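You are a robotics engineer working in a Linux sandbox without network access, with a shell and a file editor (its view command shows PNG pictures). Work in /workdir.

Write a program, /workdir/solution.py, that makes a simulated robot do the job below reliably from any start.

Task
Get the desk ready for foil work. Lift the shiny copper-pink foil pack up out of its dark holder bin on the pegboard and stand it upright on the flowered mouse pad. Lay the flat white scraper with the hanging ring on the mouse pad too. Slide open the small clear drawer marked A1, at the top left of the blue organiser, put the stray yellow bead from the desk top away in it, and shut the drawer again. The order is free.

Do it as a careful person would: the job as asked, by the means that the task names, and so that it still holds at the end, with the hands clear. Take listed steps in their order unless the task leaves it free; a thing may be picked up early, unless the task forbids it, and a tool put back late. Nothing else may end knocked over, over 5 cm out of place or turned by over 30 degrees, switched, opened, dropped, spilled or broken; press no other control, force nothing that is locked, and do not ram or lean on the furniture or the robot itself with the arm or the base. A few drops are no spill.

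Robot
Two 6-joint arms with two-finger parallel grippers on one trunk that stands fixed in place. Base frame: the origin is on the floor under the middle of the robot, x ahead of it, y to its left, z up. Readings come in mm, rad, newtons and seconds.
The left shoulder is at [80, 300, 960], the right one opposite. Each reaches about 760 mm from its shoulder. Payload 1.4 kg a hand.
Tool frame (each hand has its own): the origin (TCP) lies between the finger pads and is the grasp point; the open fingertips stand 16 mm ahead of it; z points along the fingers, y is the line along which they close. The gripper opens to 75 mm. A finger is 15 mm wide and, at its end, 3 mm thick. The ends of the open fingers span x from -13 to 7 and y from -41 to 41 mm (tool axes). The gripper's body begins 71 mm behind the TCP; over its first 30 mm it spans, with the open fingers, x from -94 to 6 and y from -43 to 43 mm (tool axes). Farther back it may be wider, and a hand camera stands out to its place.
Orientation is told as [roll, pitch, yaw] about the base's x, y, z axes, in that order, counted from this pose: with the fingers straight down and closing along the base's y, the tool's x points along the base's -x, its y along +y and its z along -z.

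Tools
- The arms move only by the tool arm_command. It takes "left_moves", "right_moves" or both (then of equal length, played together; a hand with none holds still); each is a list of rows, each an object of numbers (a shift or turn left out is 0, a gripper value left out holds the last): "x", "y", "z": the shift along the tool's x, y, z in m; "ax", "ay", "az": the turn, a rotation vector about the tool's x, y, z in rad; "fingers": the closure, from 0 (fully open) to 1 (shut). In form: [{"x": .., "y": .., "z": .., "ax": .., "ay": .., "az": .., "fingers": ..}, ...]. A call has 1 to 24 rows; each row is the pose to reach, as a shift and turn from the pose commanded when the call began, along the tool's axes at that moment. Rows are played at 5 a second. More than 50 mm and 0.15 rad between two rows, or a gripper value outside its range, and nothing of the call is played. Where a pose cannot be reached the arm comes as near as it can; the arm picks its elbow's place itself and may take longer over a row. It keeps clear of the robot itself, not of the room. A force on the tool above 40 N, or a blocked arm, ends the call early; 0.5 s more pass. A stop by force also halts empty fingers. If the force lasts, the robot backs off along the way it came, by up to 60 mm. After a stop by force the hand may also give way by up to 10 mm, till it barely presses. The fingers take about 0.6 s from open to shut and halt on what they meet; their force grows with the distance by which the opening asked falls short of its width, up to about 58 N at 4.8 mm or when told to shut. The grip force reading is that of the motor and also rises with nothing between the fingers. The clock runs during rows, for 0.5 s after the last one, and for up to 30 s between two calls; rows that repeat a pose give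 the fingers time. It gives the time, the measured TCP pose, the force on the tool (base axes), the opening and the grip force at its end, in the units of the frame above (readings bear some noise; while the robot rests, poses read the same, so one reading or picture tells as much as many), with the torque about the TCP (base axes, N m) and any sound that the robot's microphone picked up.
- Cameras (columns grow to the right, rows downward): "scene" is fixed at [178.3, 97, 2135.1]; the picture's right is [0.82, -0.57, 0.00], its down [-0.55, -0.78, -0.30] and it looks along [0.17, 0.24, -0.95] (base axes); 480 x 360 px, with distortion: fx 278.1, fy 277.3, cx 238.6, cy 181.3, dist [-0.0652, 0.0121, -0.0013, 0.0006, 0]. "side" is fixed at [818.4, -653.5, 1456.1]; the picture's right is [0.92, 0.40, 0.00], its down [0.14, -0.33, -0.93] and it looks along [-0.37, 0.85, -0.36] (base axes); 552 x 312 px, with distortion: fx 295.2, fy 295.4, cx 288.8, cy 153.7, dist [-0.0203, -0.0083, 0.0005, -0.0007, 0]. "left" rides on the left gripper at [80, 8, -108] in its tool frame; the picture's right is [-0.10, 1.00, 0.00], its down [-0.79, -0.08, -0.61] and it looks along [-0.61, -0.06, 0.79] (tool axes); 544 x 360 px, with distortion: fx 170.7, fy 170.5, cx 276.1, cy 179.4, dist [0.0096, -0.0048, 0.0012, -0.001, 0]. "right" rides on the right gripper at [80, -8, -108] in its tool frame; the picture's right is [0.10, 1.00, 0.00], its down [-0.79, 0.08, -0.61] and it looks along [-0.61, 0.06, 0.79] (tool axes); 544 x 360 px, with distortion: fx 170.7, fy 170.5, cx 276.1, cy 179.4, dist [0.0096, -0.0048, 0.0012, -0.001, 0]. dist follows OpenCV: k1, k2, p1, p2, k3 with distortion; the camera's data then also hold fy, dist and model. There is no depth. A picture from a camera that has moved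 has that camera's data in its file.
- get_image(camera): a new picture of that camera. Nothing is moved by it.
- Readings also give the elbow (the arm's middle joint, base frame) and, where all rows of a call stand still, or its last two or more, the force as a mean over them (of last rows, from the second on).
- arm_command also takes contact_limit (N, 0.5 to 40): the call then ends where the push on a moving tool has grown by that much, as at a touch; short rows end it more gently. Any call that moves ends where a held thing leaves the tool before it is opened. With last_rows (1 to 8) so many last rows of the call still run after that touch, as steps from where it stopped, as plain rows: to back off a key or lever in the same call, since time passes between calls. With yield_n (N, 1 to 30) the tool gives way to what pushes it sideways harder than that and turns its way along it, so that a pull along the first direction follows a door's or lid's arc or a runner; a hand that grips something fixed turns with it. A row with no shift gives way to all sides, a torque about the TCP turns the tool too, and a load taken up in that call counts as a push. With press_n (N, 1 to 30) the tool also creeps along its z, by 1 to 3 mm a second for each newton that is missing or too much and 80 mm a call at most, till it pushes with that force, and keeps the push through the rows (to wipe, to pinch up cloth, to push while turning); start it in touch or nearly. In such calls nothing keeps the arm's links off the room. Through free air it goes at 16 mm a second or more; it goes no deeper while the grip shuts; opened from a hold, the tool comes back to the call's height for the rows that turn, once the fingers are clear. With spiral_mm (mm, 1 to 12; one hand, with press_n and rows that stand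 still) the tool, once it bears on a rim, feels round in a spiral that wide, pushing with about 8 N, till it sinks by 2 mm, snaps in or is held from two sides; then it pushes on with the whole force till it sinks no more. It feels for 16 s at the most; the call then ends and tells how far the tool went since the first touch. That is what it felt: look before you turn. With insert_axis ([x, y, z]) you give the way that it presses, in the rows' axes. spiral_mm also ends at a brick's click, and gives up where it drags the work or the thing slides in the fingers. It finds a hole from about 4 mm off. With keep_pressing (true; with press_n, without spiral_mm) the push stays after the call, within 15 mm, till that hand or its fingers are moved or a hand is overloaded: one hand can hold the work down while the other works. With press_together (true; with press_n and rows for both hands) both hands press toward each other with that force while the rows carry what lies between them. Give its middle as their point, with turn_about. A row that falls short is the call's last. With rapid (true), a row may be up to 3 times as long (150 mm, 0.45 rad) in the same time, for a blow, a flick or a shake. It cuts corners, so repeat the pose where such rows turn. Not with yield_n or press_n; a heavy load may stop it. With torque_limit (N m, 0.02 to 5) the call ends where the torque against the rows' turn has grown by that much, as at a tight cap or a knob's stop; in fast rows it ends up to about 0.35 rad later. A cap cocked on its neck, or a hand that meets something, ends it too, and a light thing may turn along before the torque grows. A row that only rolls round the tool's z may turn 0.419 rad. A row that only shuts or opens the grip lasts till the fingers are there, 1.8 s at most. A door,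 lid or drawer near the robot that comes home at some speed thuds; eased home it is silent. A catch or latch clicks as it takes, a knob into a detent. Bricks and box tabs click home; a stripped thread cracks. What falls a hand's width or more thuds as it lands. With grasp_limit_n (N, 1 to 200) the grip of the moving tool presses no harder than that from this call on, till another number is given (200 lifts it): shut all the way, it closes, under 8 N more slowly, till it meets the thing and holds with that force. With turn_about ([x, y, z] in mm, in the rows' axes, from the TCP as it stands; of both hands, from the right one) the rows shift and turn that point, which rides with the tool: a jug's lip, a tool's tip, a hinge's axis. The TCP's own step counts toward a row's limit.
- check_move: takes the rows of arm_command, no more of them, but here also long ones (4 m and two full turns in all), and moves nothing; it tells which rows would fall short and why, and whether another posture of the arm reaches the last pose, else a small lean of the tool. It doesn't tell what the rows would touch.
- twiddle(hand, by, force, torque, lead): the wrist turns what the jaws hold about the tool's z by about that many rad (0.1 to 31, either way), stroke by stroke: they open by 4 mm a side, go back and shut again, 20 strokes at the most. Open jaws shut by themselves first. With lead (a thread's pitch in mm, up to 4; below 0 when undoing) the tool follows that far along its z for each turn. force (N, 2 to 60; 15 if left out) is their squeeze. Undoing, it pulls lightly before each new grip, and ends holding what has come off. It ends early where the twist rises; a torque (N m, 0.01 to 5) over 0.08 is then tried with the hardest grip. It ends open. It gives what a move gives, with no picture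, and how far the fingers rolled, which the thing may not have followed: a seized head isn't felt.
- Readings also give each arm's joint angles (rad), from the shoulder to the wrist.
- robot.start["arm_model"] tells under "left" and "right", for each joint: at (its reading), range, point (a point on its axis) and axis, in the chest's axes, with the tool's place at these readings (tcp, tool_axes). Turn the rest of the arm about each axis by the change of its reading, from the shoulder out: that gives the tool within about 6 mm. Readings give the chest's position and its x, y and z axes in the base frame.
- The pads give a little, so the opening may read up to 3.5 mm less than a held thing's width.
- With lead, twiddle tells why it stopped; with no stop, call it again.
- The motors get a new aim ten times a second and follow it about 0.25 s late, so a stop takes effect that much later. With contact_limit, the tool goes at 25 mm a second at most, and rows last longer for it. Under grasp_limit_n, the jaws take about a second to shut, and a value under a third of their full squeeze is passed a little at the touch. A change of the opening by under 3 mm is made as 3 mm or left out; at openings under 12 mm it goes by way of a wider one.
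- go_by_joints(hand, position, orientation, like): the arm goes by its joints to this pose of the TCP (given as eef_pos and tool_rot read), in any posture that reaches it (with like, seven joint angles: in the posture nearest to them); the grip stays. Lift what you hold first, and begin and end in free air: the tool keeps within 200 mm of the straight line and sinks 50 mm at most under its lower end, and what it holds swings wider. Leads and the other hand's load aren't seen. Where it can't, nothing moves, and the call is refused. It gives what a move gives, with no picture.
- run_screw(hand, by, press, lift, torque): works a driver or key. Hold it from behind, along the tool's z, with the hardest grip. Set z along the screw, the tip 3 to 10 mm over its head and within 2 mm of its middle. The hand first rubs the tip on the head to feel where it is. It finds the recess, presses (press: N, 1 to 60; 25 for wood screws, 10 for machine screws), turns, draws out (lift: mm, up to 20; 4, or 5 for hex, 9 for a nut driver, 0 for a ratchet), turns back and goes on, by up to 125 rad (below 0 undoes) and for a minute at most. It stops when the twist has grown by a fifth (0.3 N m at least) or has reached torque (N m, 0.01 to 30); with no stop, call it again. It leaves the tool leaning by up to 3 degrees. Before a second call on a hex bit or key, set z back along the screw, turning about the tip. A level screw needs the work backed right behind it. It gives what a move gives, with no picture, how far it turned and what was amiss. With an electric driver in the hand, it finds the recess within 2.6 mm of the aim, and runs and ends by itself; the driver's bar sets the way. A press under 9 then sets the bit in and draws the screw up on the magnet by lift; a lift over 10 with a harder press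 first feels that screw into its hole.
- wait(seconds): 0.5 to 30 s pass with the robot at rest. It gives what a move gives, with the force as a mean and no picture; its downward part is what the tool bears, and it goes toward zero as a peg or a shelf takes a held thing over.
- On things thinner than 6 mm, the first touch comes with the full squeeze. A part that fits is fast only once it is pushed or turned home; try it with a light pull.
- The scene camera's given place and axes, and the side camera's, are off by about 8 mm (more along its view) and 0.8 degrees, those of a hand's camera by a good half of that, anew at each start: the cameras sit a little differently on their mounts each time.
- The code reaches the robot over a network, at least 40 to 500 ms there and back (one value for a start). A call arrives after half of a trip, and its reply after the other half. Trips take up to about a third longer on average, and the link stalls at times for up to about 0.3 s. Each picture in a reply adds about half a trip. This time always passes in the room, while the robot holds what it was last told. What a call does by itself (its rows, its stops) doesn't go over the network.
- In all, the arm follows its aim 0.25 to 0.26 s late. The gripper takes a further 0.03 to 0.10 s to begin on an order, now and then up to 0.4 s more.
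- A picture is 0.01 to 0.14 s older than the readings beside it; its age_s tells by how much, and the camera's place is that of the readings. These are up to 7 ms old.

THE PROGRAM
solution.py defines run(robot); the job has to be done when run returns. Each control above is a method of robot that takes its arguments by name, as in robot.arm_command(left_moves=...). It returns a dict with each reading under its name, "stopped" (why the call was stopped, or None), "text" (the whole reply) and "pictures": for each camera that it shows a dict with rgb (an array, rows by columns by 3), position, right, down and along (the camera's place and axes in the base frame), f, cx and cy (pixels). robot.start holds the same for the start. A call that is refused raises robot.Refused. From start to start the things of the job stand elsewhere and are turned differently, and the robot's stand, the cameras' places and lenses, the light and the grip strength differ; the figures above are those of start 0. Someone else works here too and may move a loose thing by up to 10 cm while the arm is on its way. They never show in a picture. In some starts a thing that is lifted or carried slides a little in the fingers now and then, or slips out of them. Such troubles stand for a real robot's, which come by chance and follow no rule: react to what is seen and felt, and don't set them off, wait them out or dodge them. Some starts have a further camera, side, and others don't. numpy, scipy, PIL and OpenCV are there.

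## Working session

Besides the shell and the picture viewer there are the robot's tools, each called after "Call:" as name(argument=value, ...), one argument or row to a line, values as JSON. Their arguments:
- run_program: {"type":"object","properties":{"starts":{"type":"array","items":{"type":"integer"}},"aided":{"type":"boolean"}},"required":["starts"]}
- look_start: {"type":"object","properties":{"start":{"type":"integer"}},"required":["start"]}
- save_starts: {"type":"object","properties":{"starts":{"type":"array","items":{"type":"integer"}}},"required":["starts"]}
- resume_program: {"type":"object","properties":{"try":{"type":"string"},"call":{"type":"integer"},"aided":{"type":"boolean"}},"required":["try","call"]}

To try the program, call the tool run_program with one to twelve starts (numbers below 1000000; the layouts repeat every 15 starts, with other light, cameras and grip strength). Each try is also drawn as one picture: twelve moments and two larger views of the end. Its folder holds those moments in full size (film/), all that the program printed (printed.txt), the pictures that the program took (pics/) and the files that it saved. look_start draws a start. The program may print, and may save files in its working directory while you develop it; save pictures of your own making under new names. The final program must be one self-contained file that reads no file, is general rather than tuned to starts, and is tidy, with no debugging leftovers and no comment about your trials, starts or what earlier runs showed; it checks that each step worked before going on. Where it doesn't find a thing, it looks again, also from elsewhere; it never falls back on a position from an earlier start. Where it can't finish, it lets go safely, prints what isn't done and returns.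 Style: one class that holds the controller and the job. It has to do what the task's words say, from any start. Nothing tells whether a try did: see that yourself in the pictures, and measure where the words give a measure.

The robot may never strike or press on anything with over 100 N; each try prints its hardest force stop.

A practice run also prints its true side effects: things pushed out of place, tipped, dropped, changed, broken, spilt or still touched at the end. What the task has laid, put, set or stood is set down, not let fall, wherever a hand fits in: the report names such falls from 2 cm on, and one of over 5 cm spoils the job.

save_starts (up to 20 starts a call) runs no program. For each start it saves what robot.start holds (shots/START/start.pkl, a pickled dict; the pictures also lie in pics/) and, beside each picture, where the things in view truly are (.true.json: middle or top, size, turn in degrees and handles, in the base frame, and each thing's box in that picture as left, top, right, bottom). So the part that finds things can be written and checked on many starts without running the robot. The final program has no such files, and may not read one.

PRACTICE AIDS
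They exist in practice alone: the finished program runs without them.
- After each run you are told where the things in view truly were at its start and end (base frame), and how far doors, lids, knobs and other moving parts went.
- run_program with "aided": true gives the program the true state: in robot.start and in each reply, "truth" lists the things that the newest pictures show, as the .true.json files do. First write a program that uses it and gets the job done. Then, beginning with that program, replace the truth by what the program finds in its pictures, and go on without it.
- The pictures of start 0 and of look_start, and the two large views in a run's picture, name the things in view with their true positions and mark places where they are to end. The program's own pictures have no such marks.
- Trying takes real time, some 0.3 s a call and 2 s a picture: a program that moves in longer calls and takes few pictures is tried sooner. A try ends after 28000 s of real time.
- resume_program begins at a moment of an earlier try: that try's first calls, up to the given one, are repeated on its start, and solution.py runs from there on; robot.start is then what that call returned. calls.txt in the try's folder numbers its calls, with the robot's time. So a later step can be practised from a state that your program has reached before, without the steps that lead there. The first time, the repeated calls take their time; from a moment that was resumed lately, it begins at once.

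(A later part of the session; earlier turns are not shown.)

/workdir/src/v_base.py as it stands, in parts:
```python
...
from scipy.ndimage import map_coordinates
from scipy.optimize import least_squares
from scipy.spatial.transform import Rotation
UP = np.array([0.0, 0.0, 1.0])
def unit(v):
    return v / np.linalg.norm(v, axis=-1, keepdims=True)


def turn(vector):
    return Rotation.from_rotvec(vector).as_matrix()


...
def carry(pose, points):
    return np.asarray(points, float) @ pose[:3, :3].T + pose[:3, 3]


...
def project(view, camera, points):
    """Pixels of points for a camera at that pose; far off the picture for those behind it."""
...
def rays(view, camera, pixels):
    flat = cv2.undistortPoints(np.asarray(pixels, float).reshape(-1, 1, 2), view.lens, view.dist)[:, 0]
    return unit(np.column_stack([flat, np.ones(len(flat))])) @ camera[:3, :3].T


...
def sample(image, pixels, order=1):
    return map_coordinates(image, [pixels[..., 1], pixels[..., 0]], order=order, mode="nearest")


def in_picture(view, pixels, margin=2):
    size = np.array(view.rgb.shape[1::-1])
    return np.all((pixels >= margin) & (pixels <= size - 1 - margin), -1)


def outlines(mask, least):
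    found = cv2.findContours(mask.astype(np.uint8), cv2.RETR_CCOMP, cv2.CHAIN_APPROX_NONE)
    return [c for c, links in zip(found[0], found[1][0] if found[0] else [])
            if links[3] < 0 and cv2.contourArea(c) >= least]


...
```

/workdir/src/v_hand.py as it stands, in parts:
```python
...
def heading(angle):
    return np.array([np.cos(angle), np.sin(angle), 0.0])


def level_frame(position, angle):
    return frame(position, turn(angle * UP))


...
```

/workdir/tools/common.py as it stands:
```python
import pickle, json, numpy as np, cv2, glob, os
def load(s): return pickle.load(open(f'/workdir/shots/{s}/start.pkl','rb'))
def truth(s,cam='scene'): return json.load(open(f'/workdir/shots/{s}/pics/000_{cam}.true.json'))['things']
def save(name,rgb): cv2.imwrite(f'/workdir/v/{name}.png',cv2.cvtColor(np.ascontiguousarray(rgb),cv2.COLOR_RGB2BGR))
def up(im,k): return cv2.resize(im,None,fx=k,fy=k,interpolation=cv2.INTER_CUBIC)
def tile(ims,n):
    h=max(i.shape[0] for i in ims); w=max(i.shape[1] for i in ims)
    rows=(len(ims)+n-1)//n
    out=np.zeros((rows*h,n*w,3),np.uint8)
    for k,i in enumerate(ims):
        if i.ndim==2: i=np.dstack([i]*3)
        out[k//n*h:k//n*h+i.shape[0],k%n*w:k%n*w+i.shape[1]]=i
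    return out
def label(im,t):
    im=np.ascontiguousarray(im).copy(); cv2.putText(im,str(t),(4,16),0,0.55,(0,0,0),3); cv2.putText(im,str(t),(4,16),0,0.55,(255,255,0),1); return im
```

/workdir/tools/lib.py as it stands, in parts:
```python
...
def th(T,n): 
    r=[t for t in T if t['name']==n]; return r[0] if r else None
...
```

View /workdir/v/a.png

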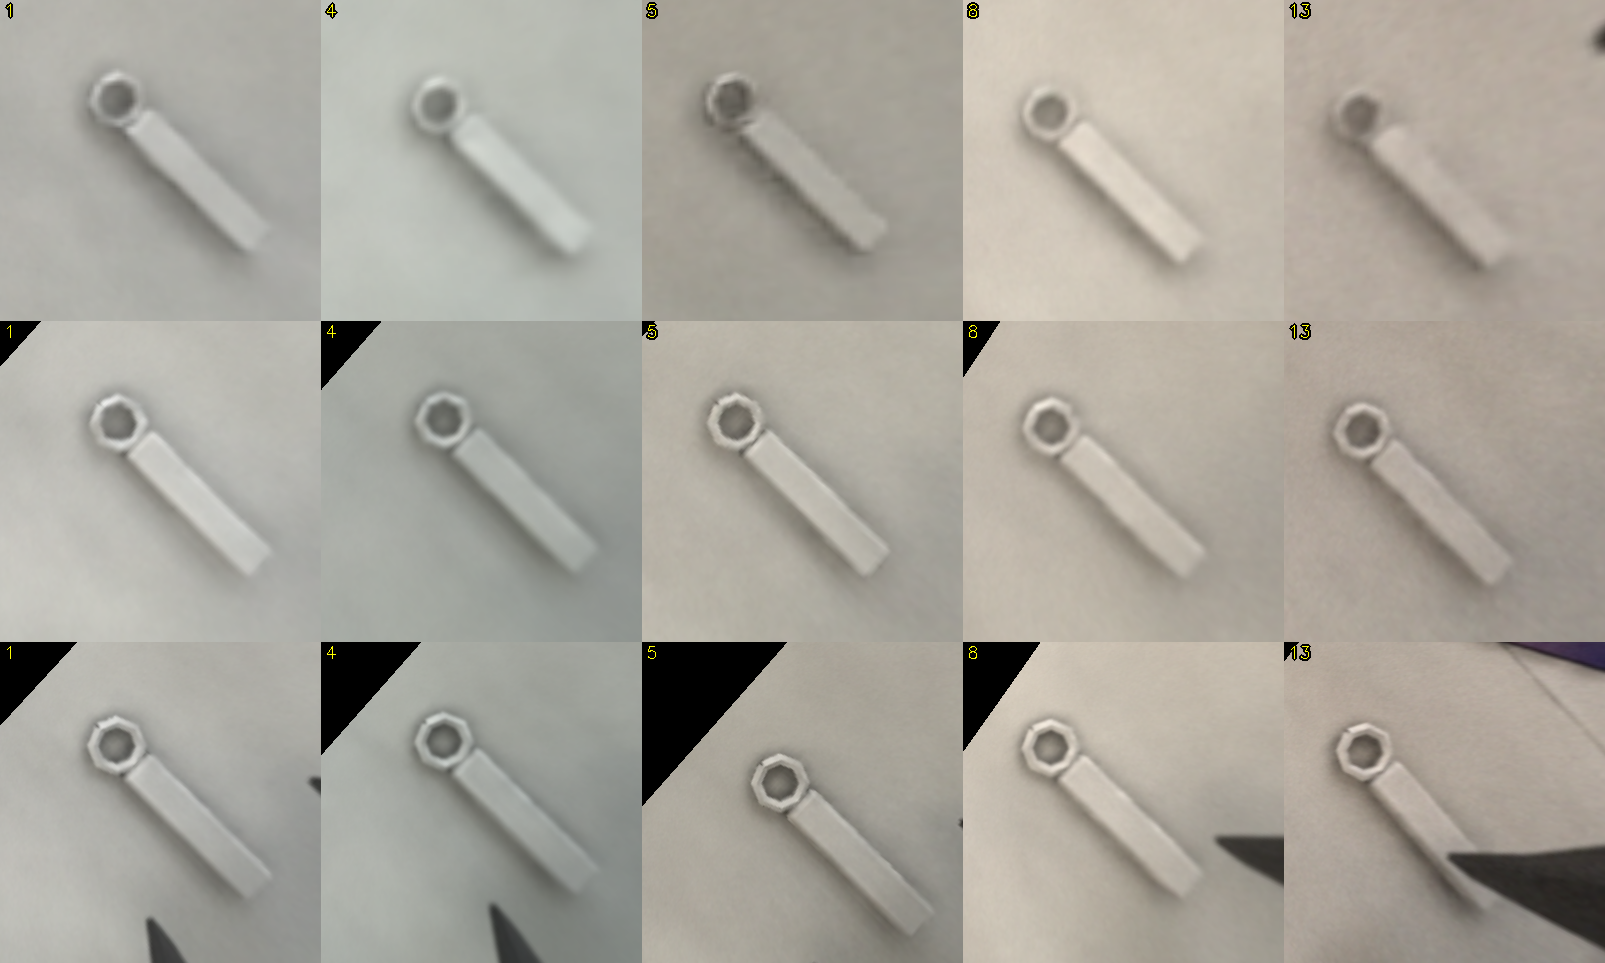

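```bash
cd /workdir; cat > src/v_desk.py <<'E'


PAD = np.array([125.0, 95.0])
PAD_THICKNESS = 3.0
BEAD_RADIUS, BEAD_HEIGHT = 10.5, 17.0
SCRAPER_HALF, SCRAPER_WIDTH, RING_PLACE, RING_RADIUS = 58.0, 17.0, -43.0, 15.0


def hand_mask(view, mount, opening):
    """True where the hand's own body or fingers fill the picture."""
    finger = np.vstack([FINGER, [(7, 66, -64), (-40, 68, -71), (-50, 38.6, -40)]]) - [0, (75 - opening) / 2, 0]
    body = np.array([(x, y, z) for x in (6, -94) for y in (-48, 48) for z in (-66, -100)], float)
    mask = np.zeros(view.rgb.shape[:2], np.uint8)
    for part in (finger, finger * [1, -1, 1], np.vstack([body, body * [1, 1, 0] - [0, 0, 125]])):
        pixels = project(view, mount, part)
        cv2.fillConvexPoly(mask, cv2.convexHull(pixels[pixels[:, 0] > -500].round().astype(np.int32)), 1)
    return cv2.dilate(mask, np.ones((7, 7))) > 0


def balanced(view):
    """The picture with its colour cast taken out, judged by its light, greyish parts."""
    pixels = view.rgb[::4, ::4].reshape(-1, 3)
    top = pixels.max(1)
    grey = pixels[(np.ptp(pixels, axis=1) < 0.2 * top) & (top > 90) & (top < 245)]
    cast = np.median(grey / grey.mean(1, keepdims=True), 0) if len(grey) > 200 else np.ones(3)
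    return (view.rgb / cast).astype(np.float32)


def plan_view(view, image, centre, half, step, height):
    """The image redrawn as seen from above on a level plane, what of it was in sight, and the places."""
    ticks = np.arange(-half, half + step / 2, step)
    x, y = np.meshgrid(centre[0] + ticks, centre[1] + ticks)
    places = np.dstack([x, y, np.full_like(x, height)])
    pixels = project(view, view.pose, places).astype(np.float32)
    sight = places - view.pose[:3, 3]
    seen = in_picture(view, pixels) & (-sight[..., 2] > 0.18 * np.linalg.norm(sight, axis=2))
    seen &= cv2.remap(view.hidden.astype(np.uint8), pixels, None, cv2.INTER_NEAREST) == 0
    return cv2.remap(image, pixels, None, cv2.INTER_LINEAR), seen, places


def find_pad(view, centre, desk):
    """The mouse pad's pose (x along its length), and the share of its outline that was seen."""
    step = 4.0
    rgb, seen, places = plan_view(view, balanced(view), centre, 440, step, desk + PAD_THICKNESS)
    red, green, blue = np.moveaxis(rgb, 2, 0)
    tint = (np.maximum(red, blue) - green) / (green + 30)
    coloured = (tint > 0.075) & (red > 0.8 * green) & (rgb.max(2) > 35) & seen
    bare = (np.ptp(rgb, axis=2) < 0.06 * (green + 30)) & (green > 60) & seen
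    inside, outside = coloured - 1.5 * bare, 1.0 * bare - coloured
    grid = np.dstack(np.meshgrid(*[np.arange(-45, 46) * step] * 2))

    def score(angle):
        beyond = np.max(np.abs(grid @ turn(angle * UP)[:2, :2]) - PAD, 2)
        within = np.clip(0.5 - beyond / step, 0, 1) * np.where(beyond > -16, 1, 0.3)
        border = np.clip(0.5 + beyond / step, 0, 1) * (beyond < 16)
        total = cv2.filter2D(inside, -1, within, borderType=cv2.BORDER_CONSTANT)
        total += cv2.filter2D(outside, -1, border, borderType=cv2.BORDER_CONSTANT)
        return total.max(), np.unravel_index(total.argmax(), total.shape), angle

    rough = max(map(score, np.arange(0, np.pi, np.pi / 36)), key=lambda s: s[0])[2]
    _, spot, angle = max(map(score, rough + np.linspace(-0.06, 0.06, 9)), key=lambda s: s[0])
    pose = level_frame(places[spot], angle)
    ticks = np.linspace(-0.9, 0.9, 14)
    shares = []
    for axis, sign in np.ndindex(2, 2):
        side = np.zeros((len(ticks), 3))
        side[:, 1 - axis] = ticks * PAD[1 - axis]
        agree = np.ones(len(ticks), bool)
        for shift, kind in ((-9, coloured), (9, seen & ~coloured)):
            side[:, axis] = (2 * sign - 1) * (PAD[axis] + shift)
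            agree &= sample(kind.astype(np.float32), (carry(pose, side) - places[0, 0])[:, :2] / step) > 0.5
        shares.append(agree.mean())
    shares = np.reshape(shares, (2, 2))
    enough = shares.max(1).min() > 0.4 and np.sum(shares > 0.25) >= 3 and shares.mean() > 0.45
    view.q = shares.ravel().round(2).tolist()
    return pose if enough else None


def yellow_blobs(view):
    """Middle, radius (as an angle) and evenness of shading of each round yellow patch."""
    rgb = cv2.GaussianBlur(balanced(view), (0, 0), 0.6)
    red, green, blue = np.moveaxis(rgb, 2, 0)
    yellow = (green - blue > 0.36 * green + 6) & (green > 0.68 * red) & (green < 1.03 * red)
    blobs = []
    for outline in outlines(yellow, 14):
        hull = cv2.convexHull(outline)
        mask = cv2.fillConvexPoly(np.zeros(yellow.shape, np.uint8), hull, 1) > 0
        pixels = np.argwhere(mask)[:, ::-1]
        if not in_picture(view, pixels, 1).all():
            continue
        way = rays(view, view.pose, pixels)
        weight = (way @ view.pose[:3, 2]) ** 3
        middle = unit(weight @ way)
        spread = np.sqrt(np.linalg.eigvalsh(np.cov((way - middle).T, aweights=weight))[1:])
        shades = red[mask]
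        blobs.append(SimpleNamespace(
            way=middle, radii=2 * spread, cut=view.hidden[mask].any(),
            even=np.percentile(shades, 10) / np.percentile(shades, 90)))
    return blobs


def find_bead(view, level):
    """Where the bead's middle is, if it lies on that level; the pad's flat yellow flower hearts don't count."""
    found = []
    for blob in yellow_blobs(view):
        if blob.way[2] > -0.2 or blob.even > 0.85:
            continue
        reach = (level + BEAD_HEIGHT / 2 - view.pose[2, 3]) / blob.way[2]
        sizes = blob.radii * reach / BEAD_RADIUS
        if reach < 750 and sizes[0] > 0.65 and 0.8 < sizes[1] < 1.25:
            found.append((abs(sizes[1] - 1) + blob.even, view.pose[:3, 3] + reach * blob.way))
    return min(found, key=lambda f: f[0])[1] if found else None


def band_pass(image, seen):
    weight = seen.astype(np.float32)
    fine, wide = (cv2.GaussianBlur(image * weight, (0, 0), s) / (cv2.GaussianBlur(weight, (0, 0), s) + 1e-4)
                  for s in (1.0, 5.0))
    return (fine - wide) * weight


def scraper_pattern():
    """Places on and around the scraper, from the ring's middle, and how light each looks beside its neighbours."""
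    x, y = np.meshgrid(np.arange(-40.0, 126), np.arange(-40.0, 41))
    radius = np.hypot(x, y)
    bar = np.maximum(np.abs(y) - SCRAPER_WIDTH / 2, np.maximum(RING_RADIUS + 1 - x, x - SCRAPER_HALF + RING_PLACE))
    beyond = np.minimum(bar, radius - RING_RADIUS + 0.5)
    image = np.clip(0.5 - beyond, 0, 1) - 1.6 * np.clip(9 - radius, 0, 1)
    pattern = band_pass(cv2.GaussianBlur(image.astype(np.float32), (0, 0), 0.8), beyond < 99)
    keep = (beyond < 8) & (x % 2 == 0) & (y % 2 == 0)
    return np.column_stack([x[keep], y[keep]]), pattern[keep]


def find_scraper(view, centre, half, level):
    """The scraper's pose (x from the ring to the blade's end), if it lies on that level."""
    rgb, seen, places = plan_view(view, balanced(view), centre, half, 1.0, level + 5)
    light = np.log(rgb.min(2) + 20)
    image = np.clip(band_pass(light, seen), -0.25, 0.25)
    smooth = cv2.GaussianBlur(light, (0, 0), 1.5)
    rim = [np.roll(smooth, (round(12 * np.sin(a)), round(12 * np.cos(a))), (0, 1)) for a in np.arange(8) * np.pi / 4]
    ring = (np.sort(rim, 0)[1] - cv2.GaussianBlur(light, (0, 0), 3)) * seen
    peaks = np.argwhere((ring == cv2.dilate(ring, np.ones((15, 15)))) & (ring > 0.02))
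    peaks = peaks[np.argsort(-ring[tuple(peaks.T)])[:25]]
    spots, pattern = scraper_pattern()
    on_bar = spots[:, 0] > RING_RADIUS + 3

    def placed(x):
        return x[:2] + spots @ np.array([[np.cos(x[2]), np.sin(x[2])], [-np.sin(x[2]), np.cos(x[2])]])

    def likeness(x):
        values = sample(image, placed(x))
        ring_part, bar_part = (values[k] @ pattern[k] / (np.linalg.norm(values[k]) * np.linalg.norm(pattern[k]) + 0.3)
                               for k in (~on_bar, on_bar))
        return min(ring_part, bar_part) * 0.4 + 0.2 * ring_part + 0.4 * bar_part

    starts = [max((np.array([c, r, a]) for a in np.arange(0, 2 * np.pi, 0.07)), key=likeness) for r, c in peaks]
    best, found = 0.5, None
    for start in sorted(starts, key=likeness)[-3:]:
        fit = minimize(lambda x: -likeness(x), start, method="Nelder-Mead", options={
            "initial_simplex": start + np.vstack([np.zeros(3), np.diag([2, 2, 0.04])]), "xatol": 0.02})
        body = placed(fit.x)[on_bar & (np.abs(spots[:, 1]) < 5) & (pattern > 0)]
        colour = np.array([np.median(sample(rgb[..., k], body)) for k in range(3)])
        if -fit.fun > best and colour.min() > max(70, 0.85 * colour.max()):
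            best, found = -fit.fun, fit.x
    view.q = round(best, 2)
    if found is None:
        return None
    middle = places[0, 0] + [found[0], found[1], -1] - RING_PLACE * heading(found[2])
    return level_frame(middle, found[2])
E
sed -i 's/from scipy.optimize import least_squares/from scipy.optimize import least_squares, minimize/' src/v_base.py
cd tools; cat > g11.py <<'E'
from lib import *
import copy
A=pickle.load(open('A.pkl','rb'))
for s in (1,4,5,8,13):
    L,O,m=A[s]; desk=O[2,3]-206
    for l in L:
        if l['tag'] not in('o_start','o_survey0','o_survey','o_h','o_i','s_far','s_near2','b_far','b_near','m_far','m_near'): continue
        v=copy.copy(l['v']); v.pose=l['cam']; v.hidden=hand_mask(v,m,75); T=l['truth']; o=f"{s} {l['tag']:9s}"
        t0=time.time();p=find_pad(v,[470,20],desk); t=th(T,'mouse pad'); t1=time.time()
        o+=f" pad {np.mean(v.q):.2f} "+('-' if p is None else f"{(p[:2,3]-t['centre'][:2]).round()} {(np.degrees(np.arctan2(p[1,0],p[0,0]))-t['yaw']+90)%180-90:.0f}").ljust(16)
        b=find_bead(v,desk); t=th(T,'chunky bead') or th(truth(s),'chunky bead')
        o+=" bead "+(('-' if 'box' not in t else 'MISS') if b is None else str((b[:2]-t['centre'][:2]).round())).ljust(12)
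        t2=time.time();c=find_scraper(v,[420,130],300,desk); t=th(T,'scraper')
        o+=f" scr {v.q} "+(('-' if 'box' not in t else 'MISS') if c is None else f"{(c[:2,3]-t['centre'][:2]).round()} {np.degrees(np.arctan2(c[1,0],c[0,0]))-t['yaw']-90:.0f}")
        if s==1: o+=' '+str([round(float(b.even),2) for b in yellow_blobs(v)])
        print(o)
print(t1-t0,t2-t1,time.time()-t2)
E
python3 g11.py
```

```text
1 o_start   pad 0.80 [10.  6.] 0      bead [7. 1.]      scr 0.78 [8. 1.] 1 [0.47, 0.39, 0.43, 0.45, 0.73, 0.62, 0.98, 0.62]
1 o_survey0 pad 0.86 [10.  2.] 1      bead [9. 0.]      scr 0.79 [10. -0.] 1 [0.4, 0.54, 0.99, 0.99, 0.98, 0.67]
1 o_survey  pad 0.55 [14. -2.] 0      bead -            scr 0.5 - [0.31, 0.36, 0.43, 0.3, 0.21, 0.99, 0.99]
1 o_h       pad 0.30 -                bead -            scr 0.5 - [0.17, 0.21]
1 o_i       pad 0.91 [14. -2.] 1      bead -            scr 0.5 - [0.43, 0.49, 0.55, 0.64, 0.98, 0.99, 0.98]
1 s_far     pad 0.29 -                bead -            scr 0.83 [10.  1.] 0 [0.98]
1 s_near2   pad 0.12 -                bead -            scr 0.69 [9. 0.] 0 []
1 b_far     pad 0.25 -                bead [ 8. -0.]    scr 0.73 [ 9. -0.] 0 [0.44, 0.98, 0.71]
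1 b_near    pad 0.34 -                bead [8. 0.]      scr 0.63 [10.  1.] -0 [0.58, 0.72, 0.66]
1 m_far     pad 0.82 [14. -2.] 1      bead -            scr 0.5 - [0.67, 0.42, 0.35, 0.37, 0.97, 0.97, 0.96]
1 m_near    pad 0.71 [14. -2.] 1      bead -            scr 0.5 - [0.58, 0.65, 0.96, 0.97, 0.95]
4 o_start   pad 0.77 [8. 7.] -0       bead [9. 4.]      scr 0.78 [10.  1.] -0
4 o_survey0 pad 1.00 [8. 7.] -1       bead [10.  4.]    scr 0.76 [10.  2.] -0
4 o_survey  pad 0.50 [8. 3.] 0        bead -            scr 0.5 -
4 o_h       pad 0.41 -                bead -            scr 0.5 -
4 o_i       pad 0.96 [12. -1.] -0     bead -            scr 0.5 -
4 s_far     pad 0.38 -                bead -            scr 0.83 [12. -1.] 0
4 s_near2   pad 0.20 -                bead -            scr 0.68 [13. -2.] -0
4 b_far     pad 0.57 [12. -5.] -2     bead [12. -1.]    scr 0.77 [14. -1.] -0
4 b_near    pad 0.45 -                bead [13. -1.]    scr 0.71 [16. -1.] -0
4 m_far     pad 0.88 [16. -1.] -0     bead -            scr 0.5 -
4 m_near    pad 0.77 [20. -5.] -0     bead -            scr 0.5 -
5 o_start   pad 0.98 [-10.   9.] 1    bead [-7.  2.]    scr 0.66 [-5.  0.] 0
5 o_survey0 pad 1.00 [-10.   5.] 0    bead [-4.  1.]    scr 0.72 [-3. -1.] 0
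5 o_survey  pad 0.82 [-2.  1.] 1      bead [-1. -2.]    scr 0.77 [-1. -1.] 0
5 o_h       pad 0.22 -                bead -            scr 0.5 -
5 o_i       pad 0.82 [-2. -3.] 1      bead [-2. -4.]    scr 0.71 [-2. -2.] 0
5 s_far     pad 0.12 -                bead -            scr 0.83 [-2.  1.] 0
5 s_near2   pad 0.11 -                bead -            scr 0.5 -
5 b_far     pad 0.64 [-6. -3.] 0      bead [-4. -2.]    scr 0.5 -
5 b_near    pad 0.37 -                bead [-4. -1.]    scr 0.5 -
5 m_far     pad 1.00 [-2. -3.] 1      bead -            scr 0.5 -
5 m_near    pad 1.00 [-2. -3.] 1      bead -            scr 0.5 -
8 o_start   pad 0.71 [-14.  14.] 0    bead [-9. 10.]    scr 0.75 [-9.  6.] -0
8 o_survey0 pad 1.00 [-10.  10.] 0    bead [-6.  8.]    scr 0.78 [-6.  6.] 0
8 o_survey  pad 0.52 -                bead -            scr 0.5 -
8 o_h       pad 0.39 -                bead -            scr 0.5 -
8 o_i       pad 0.89 [-2.  2.] 0      bead -            scr 0.5 -
8 s_far     pad 0.38 -                bead -            scr 0.84 [-5.  3.] -1
8 s_near2   pad 0.11 -                bead -            scr 0.76 [-5.  1.] -0
8 b_far     pad 0.38 -                bead [-4.  1.]    scr 0.8 [-2.  1.] -0
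8 b_near    pad 0.07 -                bead [-3.  1.]    scr 0.75 [-1.  2.] -0
8 m_far     pad 0.86 [-2.  2.] 0      bead -            scr 0.5 -
8 m_near    pad 0.70 [-2.  2.] 0      bead -            scr 0.5 -
13 o_start   pad 0.70 [-17.  21.] 1    bead [-11.  12.]  scr 0.57 [-14.   8.] 1
13 o_survey0 pad 0.88 [-13.  13.] 1    bead [-9.  8.]    scr 0.69 [-11.   7.] 1
13 o_survey  pad 0.84 [-9.  9.] 1      bead -            scr 0.73 [-9.  6.] 1
13 o_h       pad 0.38 -                bead -            scr 0.5 -
13 o_i       pad 0.89 [-5.  9.] 1      bead [-6.  2.]    scr 0.69 [-7.  5.] 1
13 s_far     pad 0.38 -                bead -            scr 0.83 [-11.   6.] 1
13 s_near2   pad 0.11 -                bead -            scr 0.5 -
13 b_far     pad 0.80 [-9.  5.] 1      bead [-8.  2.]    scr 0.78 [-9.  5.] 1
13 b_near    pad 0.50 [-9.  5.] 1      bead [-8.  2.]    scr 0.68 [-9.  5.] 1
13 m_far     pad 0.96 [-5.  9.] 2      bead -            scr 0.5 -
13 m_near    pad 0.77 [-5.  9.] 1      bead -            scr 0.5 -
0.2526278495788574 0.011850833892822266 0.2653234004974365
```

```bash
cd /workdir; ls; ls src tools exp runs; cat src/v_base.py; cat src/v_org.py
```

```text
exp
pics
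runs
shots
solution.py
src
start0
tools
v
exp:
base.py
e1.py
e2.py

runs:
002_start0
003_start1
003_start13
003_start4
003_start5
003_start8

src:
v_base.py
v_desk.py
v_hand.py
v_org.py

tools:
A.pkl
cal.pkl
common.py
g1.py
g10.py
g11.py
g2.py
g3.py
g4.py
g5.py
g6.py
g7.py
g8.py
g9.py
kin.py
lib.py
from types import SimpleNamespace

import cv2
import numpy as np
from scipy.ndimage import map_coordinates
from scipy.optimize import least_squares, minimize
from scipy.spatial.transform import Rotation

UP = np.array([0.0, 0.0, 1.0])


def unit(v):
    return v / np.linalg.norm(v, axis=-1, keepdims=True)


def turn(vector):
    return Rotation.from_rotvec(vector).as_matrix()


def turn_of(matrix):
    return Rotation.from_matrix(matrix).as_rotvec()


def frame(position, axes):
    pose = np.eye(4)
    pose[:3, :3], pose[:3, 3] = axes, position
    return pose


def inverse(pose):
    return frame(-pose[:3, :3].T @ pose[:3, 3], pose[:3, :3].T)


def carry(pose, points):
    return np.asarray(points, float) @ pose[:3, :3].T + pose[:3, 3]


def nudged(pose, change):
    """The pose shifted by change[:3] and turned on the spot by change[3:]."""
    return frame(pose[:3, 3] + change[:3], turn(change[3:]) @ pose[:3, :3])


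def make_view(picture):
    axes = np.column_stack([picture["right"], picture["down"], picture["along"]])
    lens = np.array([[picture["f"], 0, picture["cx"]],
                     [0, picture.get("fy", picture["f"]), picture["cy"]], [0, 0, 1]])
    return SimpleNamespace(
        rgb=np.asarray(picture["rgb"], np.float32), lens=lens,
        dist=np.asarray(picture.get("dist", np.zeros(5)), float),
        pose=frame(picture["position"], Rotation.from_matrix(axes).as_matrix()))


def project(view, camera, points):
    """Pixels of points for a camera at that pose; far off the picture for those behind it."""
    local = carry(inverse(camera), points)
    depth = np.maximum(local[..., 2], 1e-3)
    x, y = np.clip(local[..., 0] / depth, -3, 3), np.clip(local[..., 1] / depth, -3, 3)
    k1, k2, p1, p2, k3 = view.dist
    r2 = x * x + y * y
    gain = 1 + r2 * (k1 + r2 * (k2 + r2 * k3))
    u = x * gain + 2 * p1 * x * y + p2 * (r2 + 2 * x * x)
    v = y * gain + 2 * p2 * x * y + p1 * (r2 + 2 * y * y)
    pixels = np.stack([u, v], -1) * view.lens[[0, 1], [0, 1]] + view.lens[:2, 2]
    return np.where(((r2 < 4.6) & (local[..., 2] > 5))[..., None], pixels, -1000 + 100 * np.stack([x, y], -1))


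def rays(view, camera, pixels):
    flat = cv2.undistortPoints(np.asarray(pixels, float).reshape(-1, 1, 2), view.lens, view.dist)[:, 0]
    return unit(np.column_stack([flat, np.ones(len(flat))])) @ camera[:3, :3].T


def on_level(view, camera, pixels, height):
    way = rays(view, camera, pixels)
    return camera[:3, 3] + way * ((height - camera[2, 3]) / np.minimum(way[:, 2:], -1e-3))


def sample(image, pixels, order=1):
    return map_coordinates(image, [pixels[..., 1], pixels[..., 0]], order=order, mode="nearest")


def in_picture(view, pixels, margin=2):
    size = np.array(view.rgb.shape[1::-1])
    return np.all((pixels >= margin) & (pixels <= size - 1 - margin), -1)


def outlines(mask, least):
    found = cv2.findContours(mask.astype(np.uint8), cv2.RETR_CCOMP, cv2.CHAIN_APPROX_NONE)
    return [c for c, links in zip(found[0], found[1][0] if found[0] else [])
            if links[3] < 0 and cv2.contourArea(c) >= least]


def normals(view, camera, points, tangents):
    pixels = project(view, camera, points)
    along = unit(project(view, camera, points + tangents) - pixels + 1e-9)
    return pixels, along[:, ::-1] * [1, -1]


# The organiser's own frame: origin at the top left inner corner of its front, x to the right, y into it, z up.
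CELL = np.array([75.5, 49.25])
COLUMNS, ROWS, RIM = 5, 4, 9.0


def grid_bars():
    """Points on the thin bars between the drawers, with the bars' directions."""
    bars = [(c, r + t, 0, 1) for c in range(1, COLUMNS) for r in range(ROWS) for t in (0.25, 0.5, 0.75)]
    bars += [(c + t, r, 1, 0) for r in range(1, ROWS) for c in range(COLUMNS) for t in (0.15, 0.3, 0.7, 0.85)]
    bars = np.array(bars, float)
    return on_front(bars[:, :2]), np.column_stack([bars[:, 2], 0 * bars[:, 2], bars[:, 3]])


def on_front(cells):
    cells = np.asarray(cells, float)
    return np.column_stack([cells[:, 0] * CELL[0], np.zeros(len(cells)), -cells[:, 1] * CELL[1]])


def blueness(view):
    red, blue = view.rgb[..., 0], view.rgb[..., 2]
    return (blue - red) / (blue + red + 25)


def drawer_fronts(view, level):
    """Middles and areas of the pale patches that blue surrounds."""
    blue = cv2.GaussianBlur(blueness(view), (0, 0), 0.7)
    bars = (cv2.morphologyEx(blue, cv2.MORPH_TOPHAT, np.ones((7, 7))) > level) | (blue > 0.22)
    bars = cv2.dilate(bars.astype(np.uint8), np.ones((3, 3)))
    red = cv2.GaussianBlur(view.rgb[..., 0], (0, 0), 0.7)
    middles, areas = [], []
    for outline in outlines((bars == 0) & (red > 45), 30):
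        hull = cv2.moments(cv2.convexHull(outline))
        if hull["m00"] < min(9000, 1.4 * cv2.contourArea(outline)):
            middles.append((hull["m10"] / hull["m00"], hull["m01"] / hull["m00"]))
            areas.append(hull["m00"])
    return np.array(middles).reshape(-1, 2), np.array(areas)


def grow_grid(view, middles, areas, seed):
    """Whole-number grid places of the fronts that line up with the seed's neighbours."""
    way = rays(view, view.pose, middles)
    down = unit(way[seed] * way[seed, 2] - UP)
    right = np.cross(down, way[seed])
    offset = (way - way[seed]) @ np.column_stack([right, down])
    alike = (areas > 0.5 * areas[seed]) & (areas < 2 * areas[seed])
    alike[seed] = False
    gap = np.linalg.norm(offset, axis=1) + 1e-9
    block = [seed]
    for axis in (0, 1):
        ahead = np.flatnonzero(alike & (offset[:, axis] > 0.8 * gap))
        if not len(ahead):
            return None
        block.append(ahead[gap[ahead].argmin()])
    miss = np.linalg.norm(middles - (middles[block[1]] + middles[block[2]] - middles[seed]), axis=1)
    block.append(miss.argmin())
    if miss.min() > 0.35 * np.sqrt(areas[seed]) or len(set(block)) < 4:
        return None
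    places = np.array([[0, 0], [1, 0], [0, 1], [1, 1]], float)
    for reach in (2, 3, 4, 4):
        mapping = cv2.findHomography(middles[block], places)[0]
        if mapping is None:
            return None
        spots = cv2.perspectiveTransform(middles[None], mapping)[0]
        block = np.flatnonzero((np.abs(spots - spots.round()).max(1) < 0.13) & (np.abs(spots - 0.5).max(1) < reach))
        places = spots[block].round()
        if len(block) < 4:
            return None
    return (middles[block], places - places.min(0)) if len(block) >= 6 else None


def front_score(view, camera):
    """How well the blue rim, and the lack of blue just outside it, agree with this camera pose."""
    blue = blueness(view)
    score = 0.0
    for out, sign in ((RIM / 2, 1), (RIM + 22, -1), (CELL[1], -0.5)):
        a, b = out / CELL
        ring = [(c, r) for c in np.arange(0.25, COLUMNS, 0.25) for r in (-b, ROWS + b)]
        ring += [(c, r) for r in np.arange(0.2, ROWS, 0.2) for c in (-a, COLUMNS + a)]
        pixels = project(view, camera, on_front(ring))
        score += sign * np.sum((sample(blue, pixels) > 0.2) & in_picture(view, pixels))
    return score


def fit_organiser(view, camera, reach=(4, 2.5, 2, 1.5)):
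    """Pulls a guess of the camera's pose in the organiser's frame onto the bars; None if they aren't there."""
    ridge = view.rgb[..., 2] - view.rgb[..., 0]
    blue = blueness(view)
    points, tangents = grid_bars()
    for span in reach:
        pixels, across = normals(view, camera, points, tangents)
        steps = np.arange(-span, span + 0.01, 0.125)
        lines = pixels[:, None] + across[:, None] * steps[:, None]
        profile = sample(ridge, lines, 3)
        best = profile.argmax(1)
        seen = pixels + across * steps[best, None]
        good = in_picture(view, pixels) & (best > 0) & (best < len(steps) - 1) & (sample(blue, seen) > 0.04)
        good &= profile.max(1) - np.maximum(profile[:, 0], profile[:, -1]) > 1.5
        if good.sum() < 35:
            return None

        def misses(change):
            return np.sum((project(view, nudged(camera, change), points[good]) - seen[good]) * across[good], 1)

        fit = least_squares(misses, np.zeros(6), loss="soft_l1", f_scale=0.25, x_scale=[1, 1, 1, 0.005, 0.005, 0.005])
        camera = nudged(camera, fit.x)
    close = np.abs(fit.fun) < 0.5
    upright = tangents[good, 2] > 0
    if min(np.sum(close & upright), np.sum(close & ~upright)) < 14 or close.mean() < 0.7:
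        return None
    view.q = (int(close.sum()), round(float(np.median(np.abs(fit.fun))), 3))
    return camera


def find_organiser(view):
    """The camera's pose in the organiser's frame, with no guess to begin from."""
    for level in (0.06, 0.04, 0.09, 0.028):
        middles, areas = drawer_fronts(view, level)
        grids = [g for g in (grow_grid(view, middles, areas, k) for k in range(len(areas))) if g is not None]
        grids = [g for g in grids if g[1][:, 0].max() < COLUMNS and g[1][:, 1].max() < ROWS]
        if not grids:
            continue
        pixels, places = max(grids, key=lambda g: len(g[0]))
        ok, spin, shift = cv2.solvePnP(on_front(places + 0.5), pixels, view.lens, view.dist, flags=cv2.SOLVEPNP_SQPNP)
        if not ok:
            continue
        camera = inverse(frame(shift.ravel(), turn(spin.ravel())))
        camera = fit_organiser(view, camera)
        if camera is None or (view.pose @ inverse(camera))[2, 2] < np.cos(0.25):
            continue
        spare = (COLUMNS - int(places[:, 0].max()), ROWS - int(places[:, 1].max()))
        guesses = [frame(camera[:3, 3] + on_front([cell])[0], camera[:3, :3]) for cell in np.ndindex(*spare)]
        camera = max(guesses, key=lambda guess: front_score(view, guess))
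        if front_score(view, camera) > 12:
            return fit_organiser(view, camera)
    return None
```

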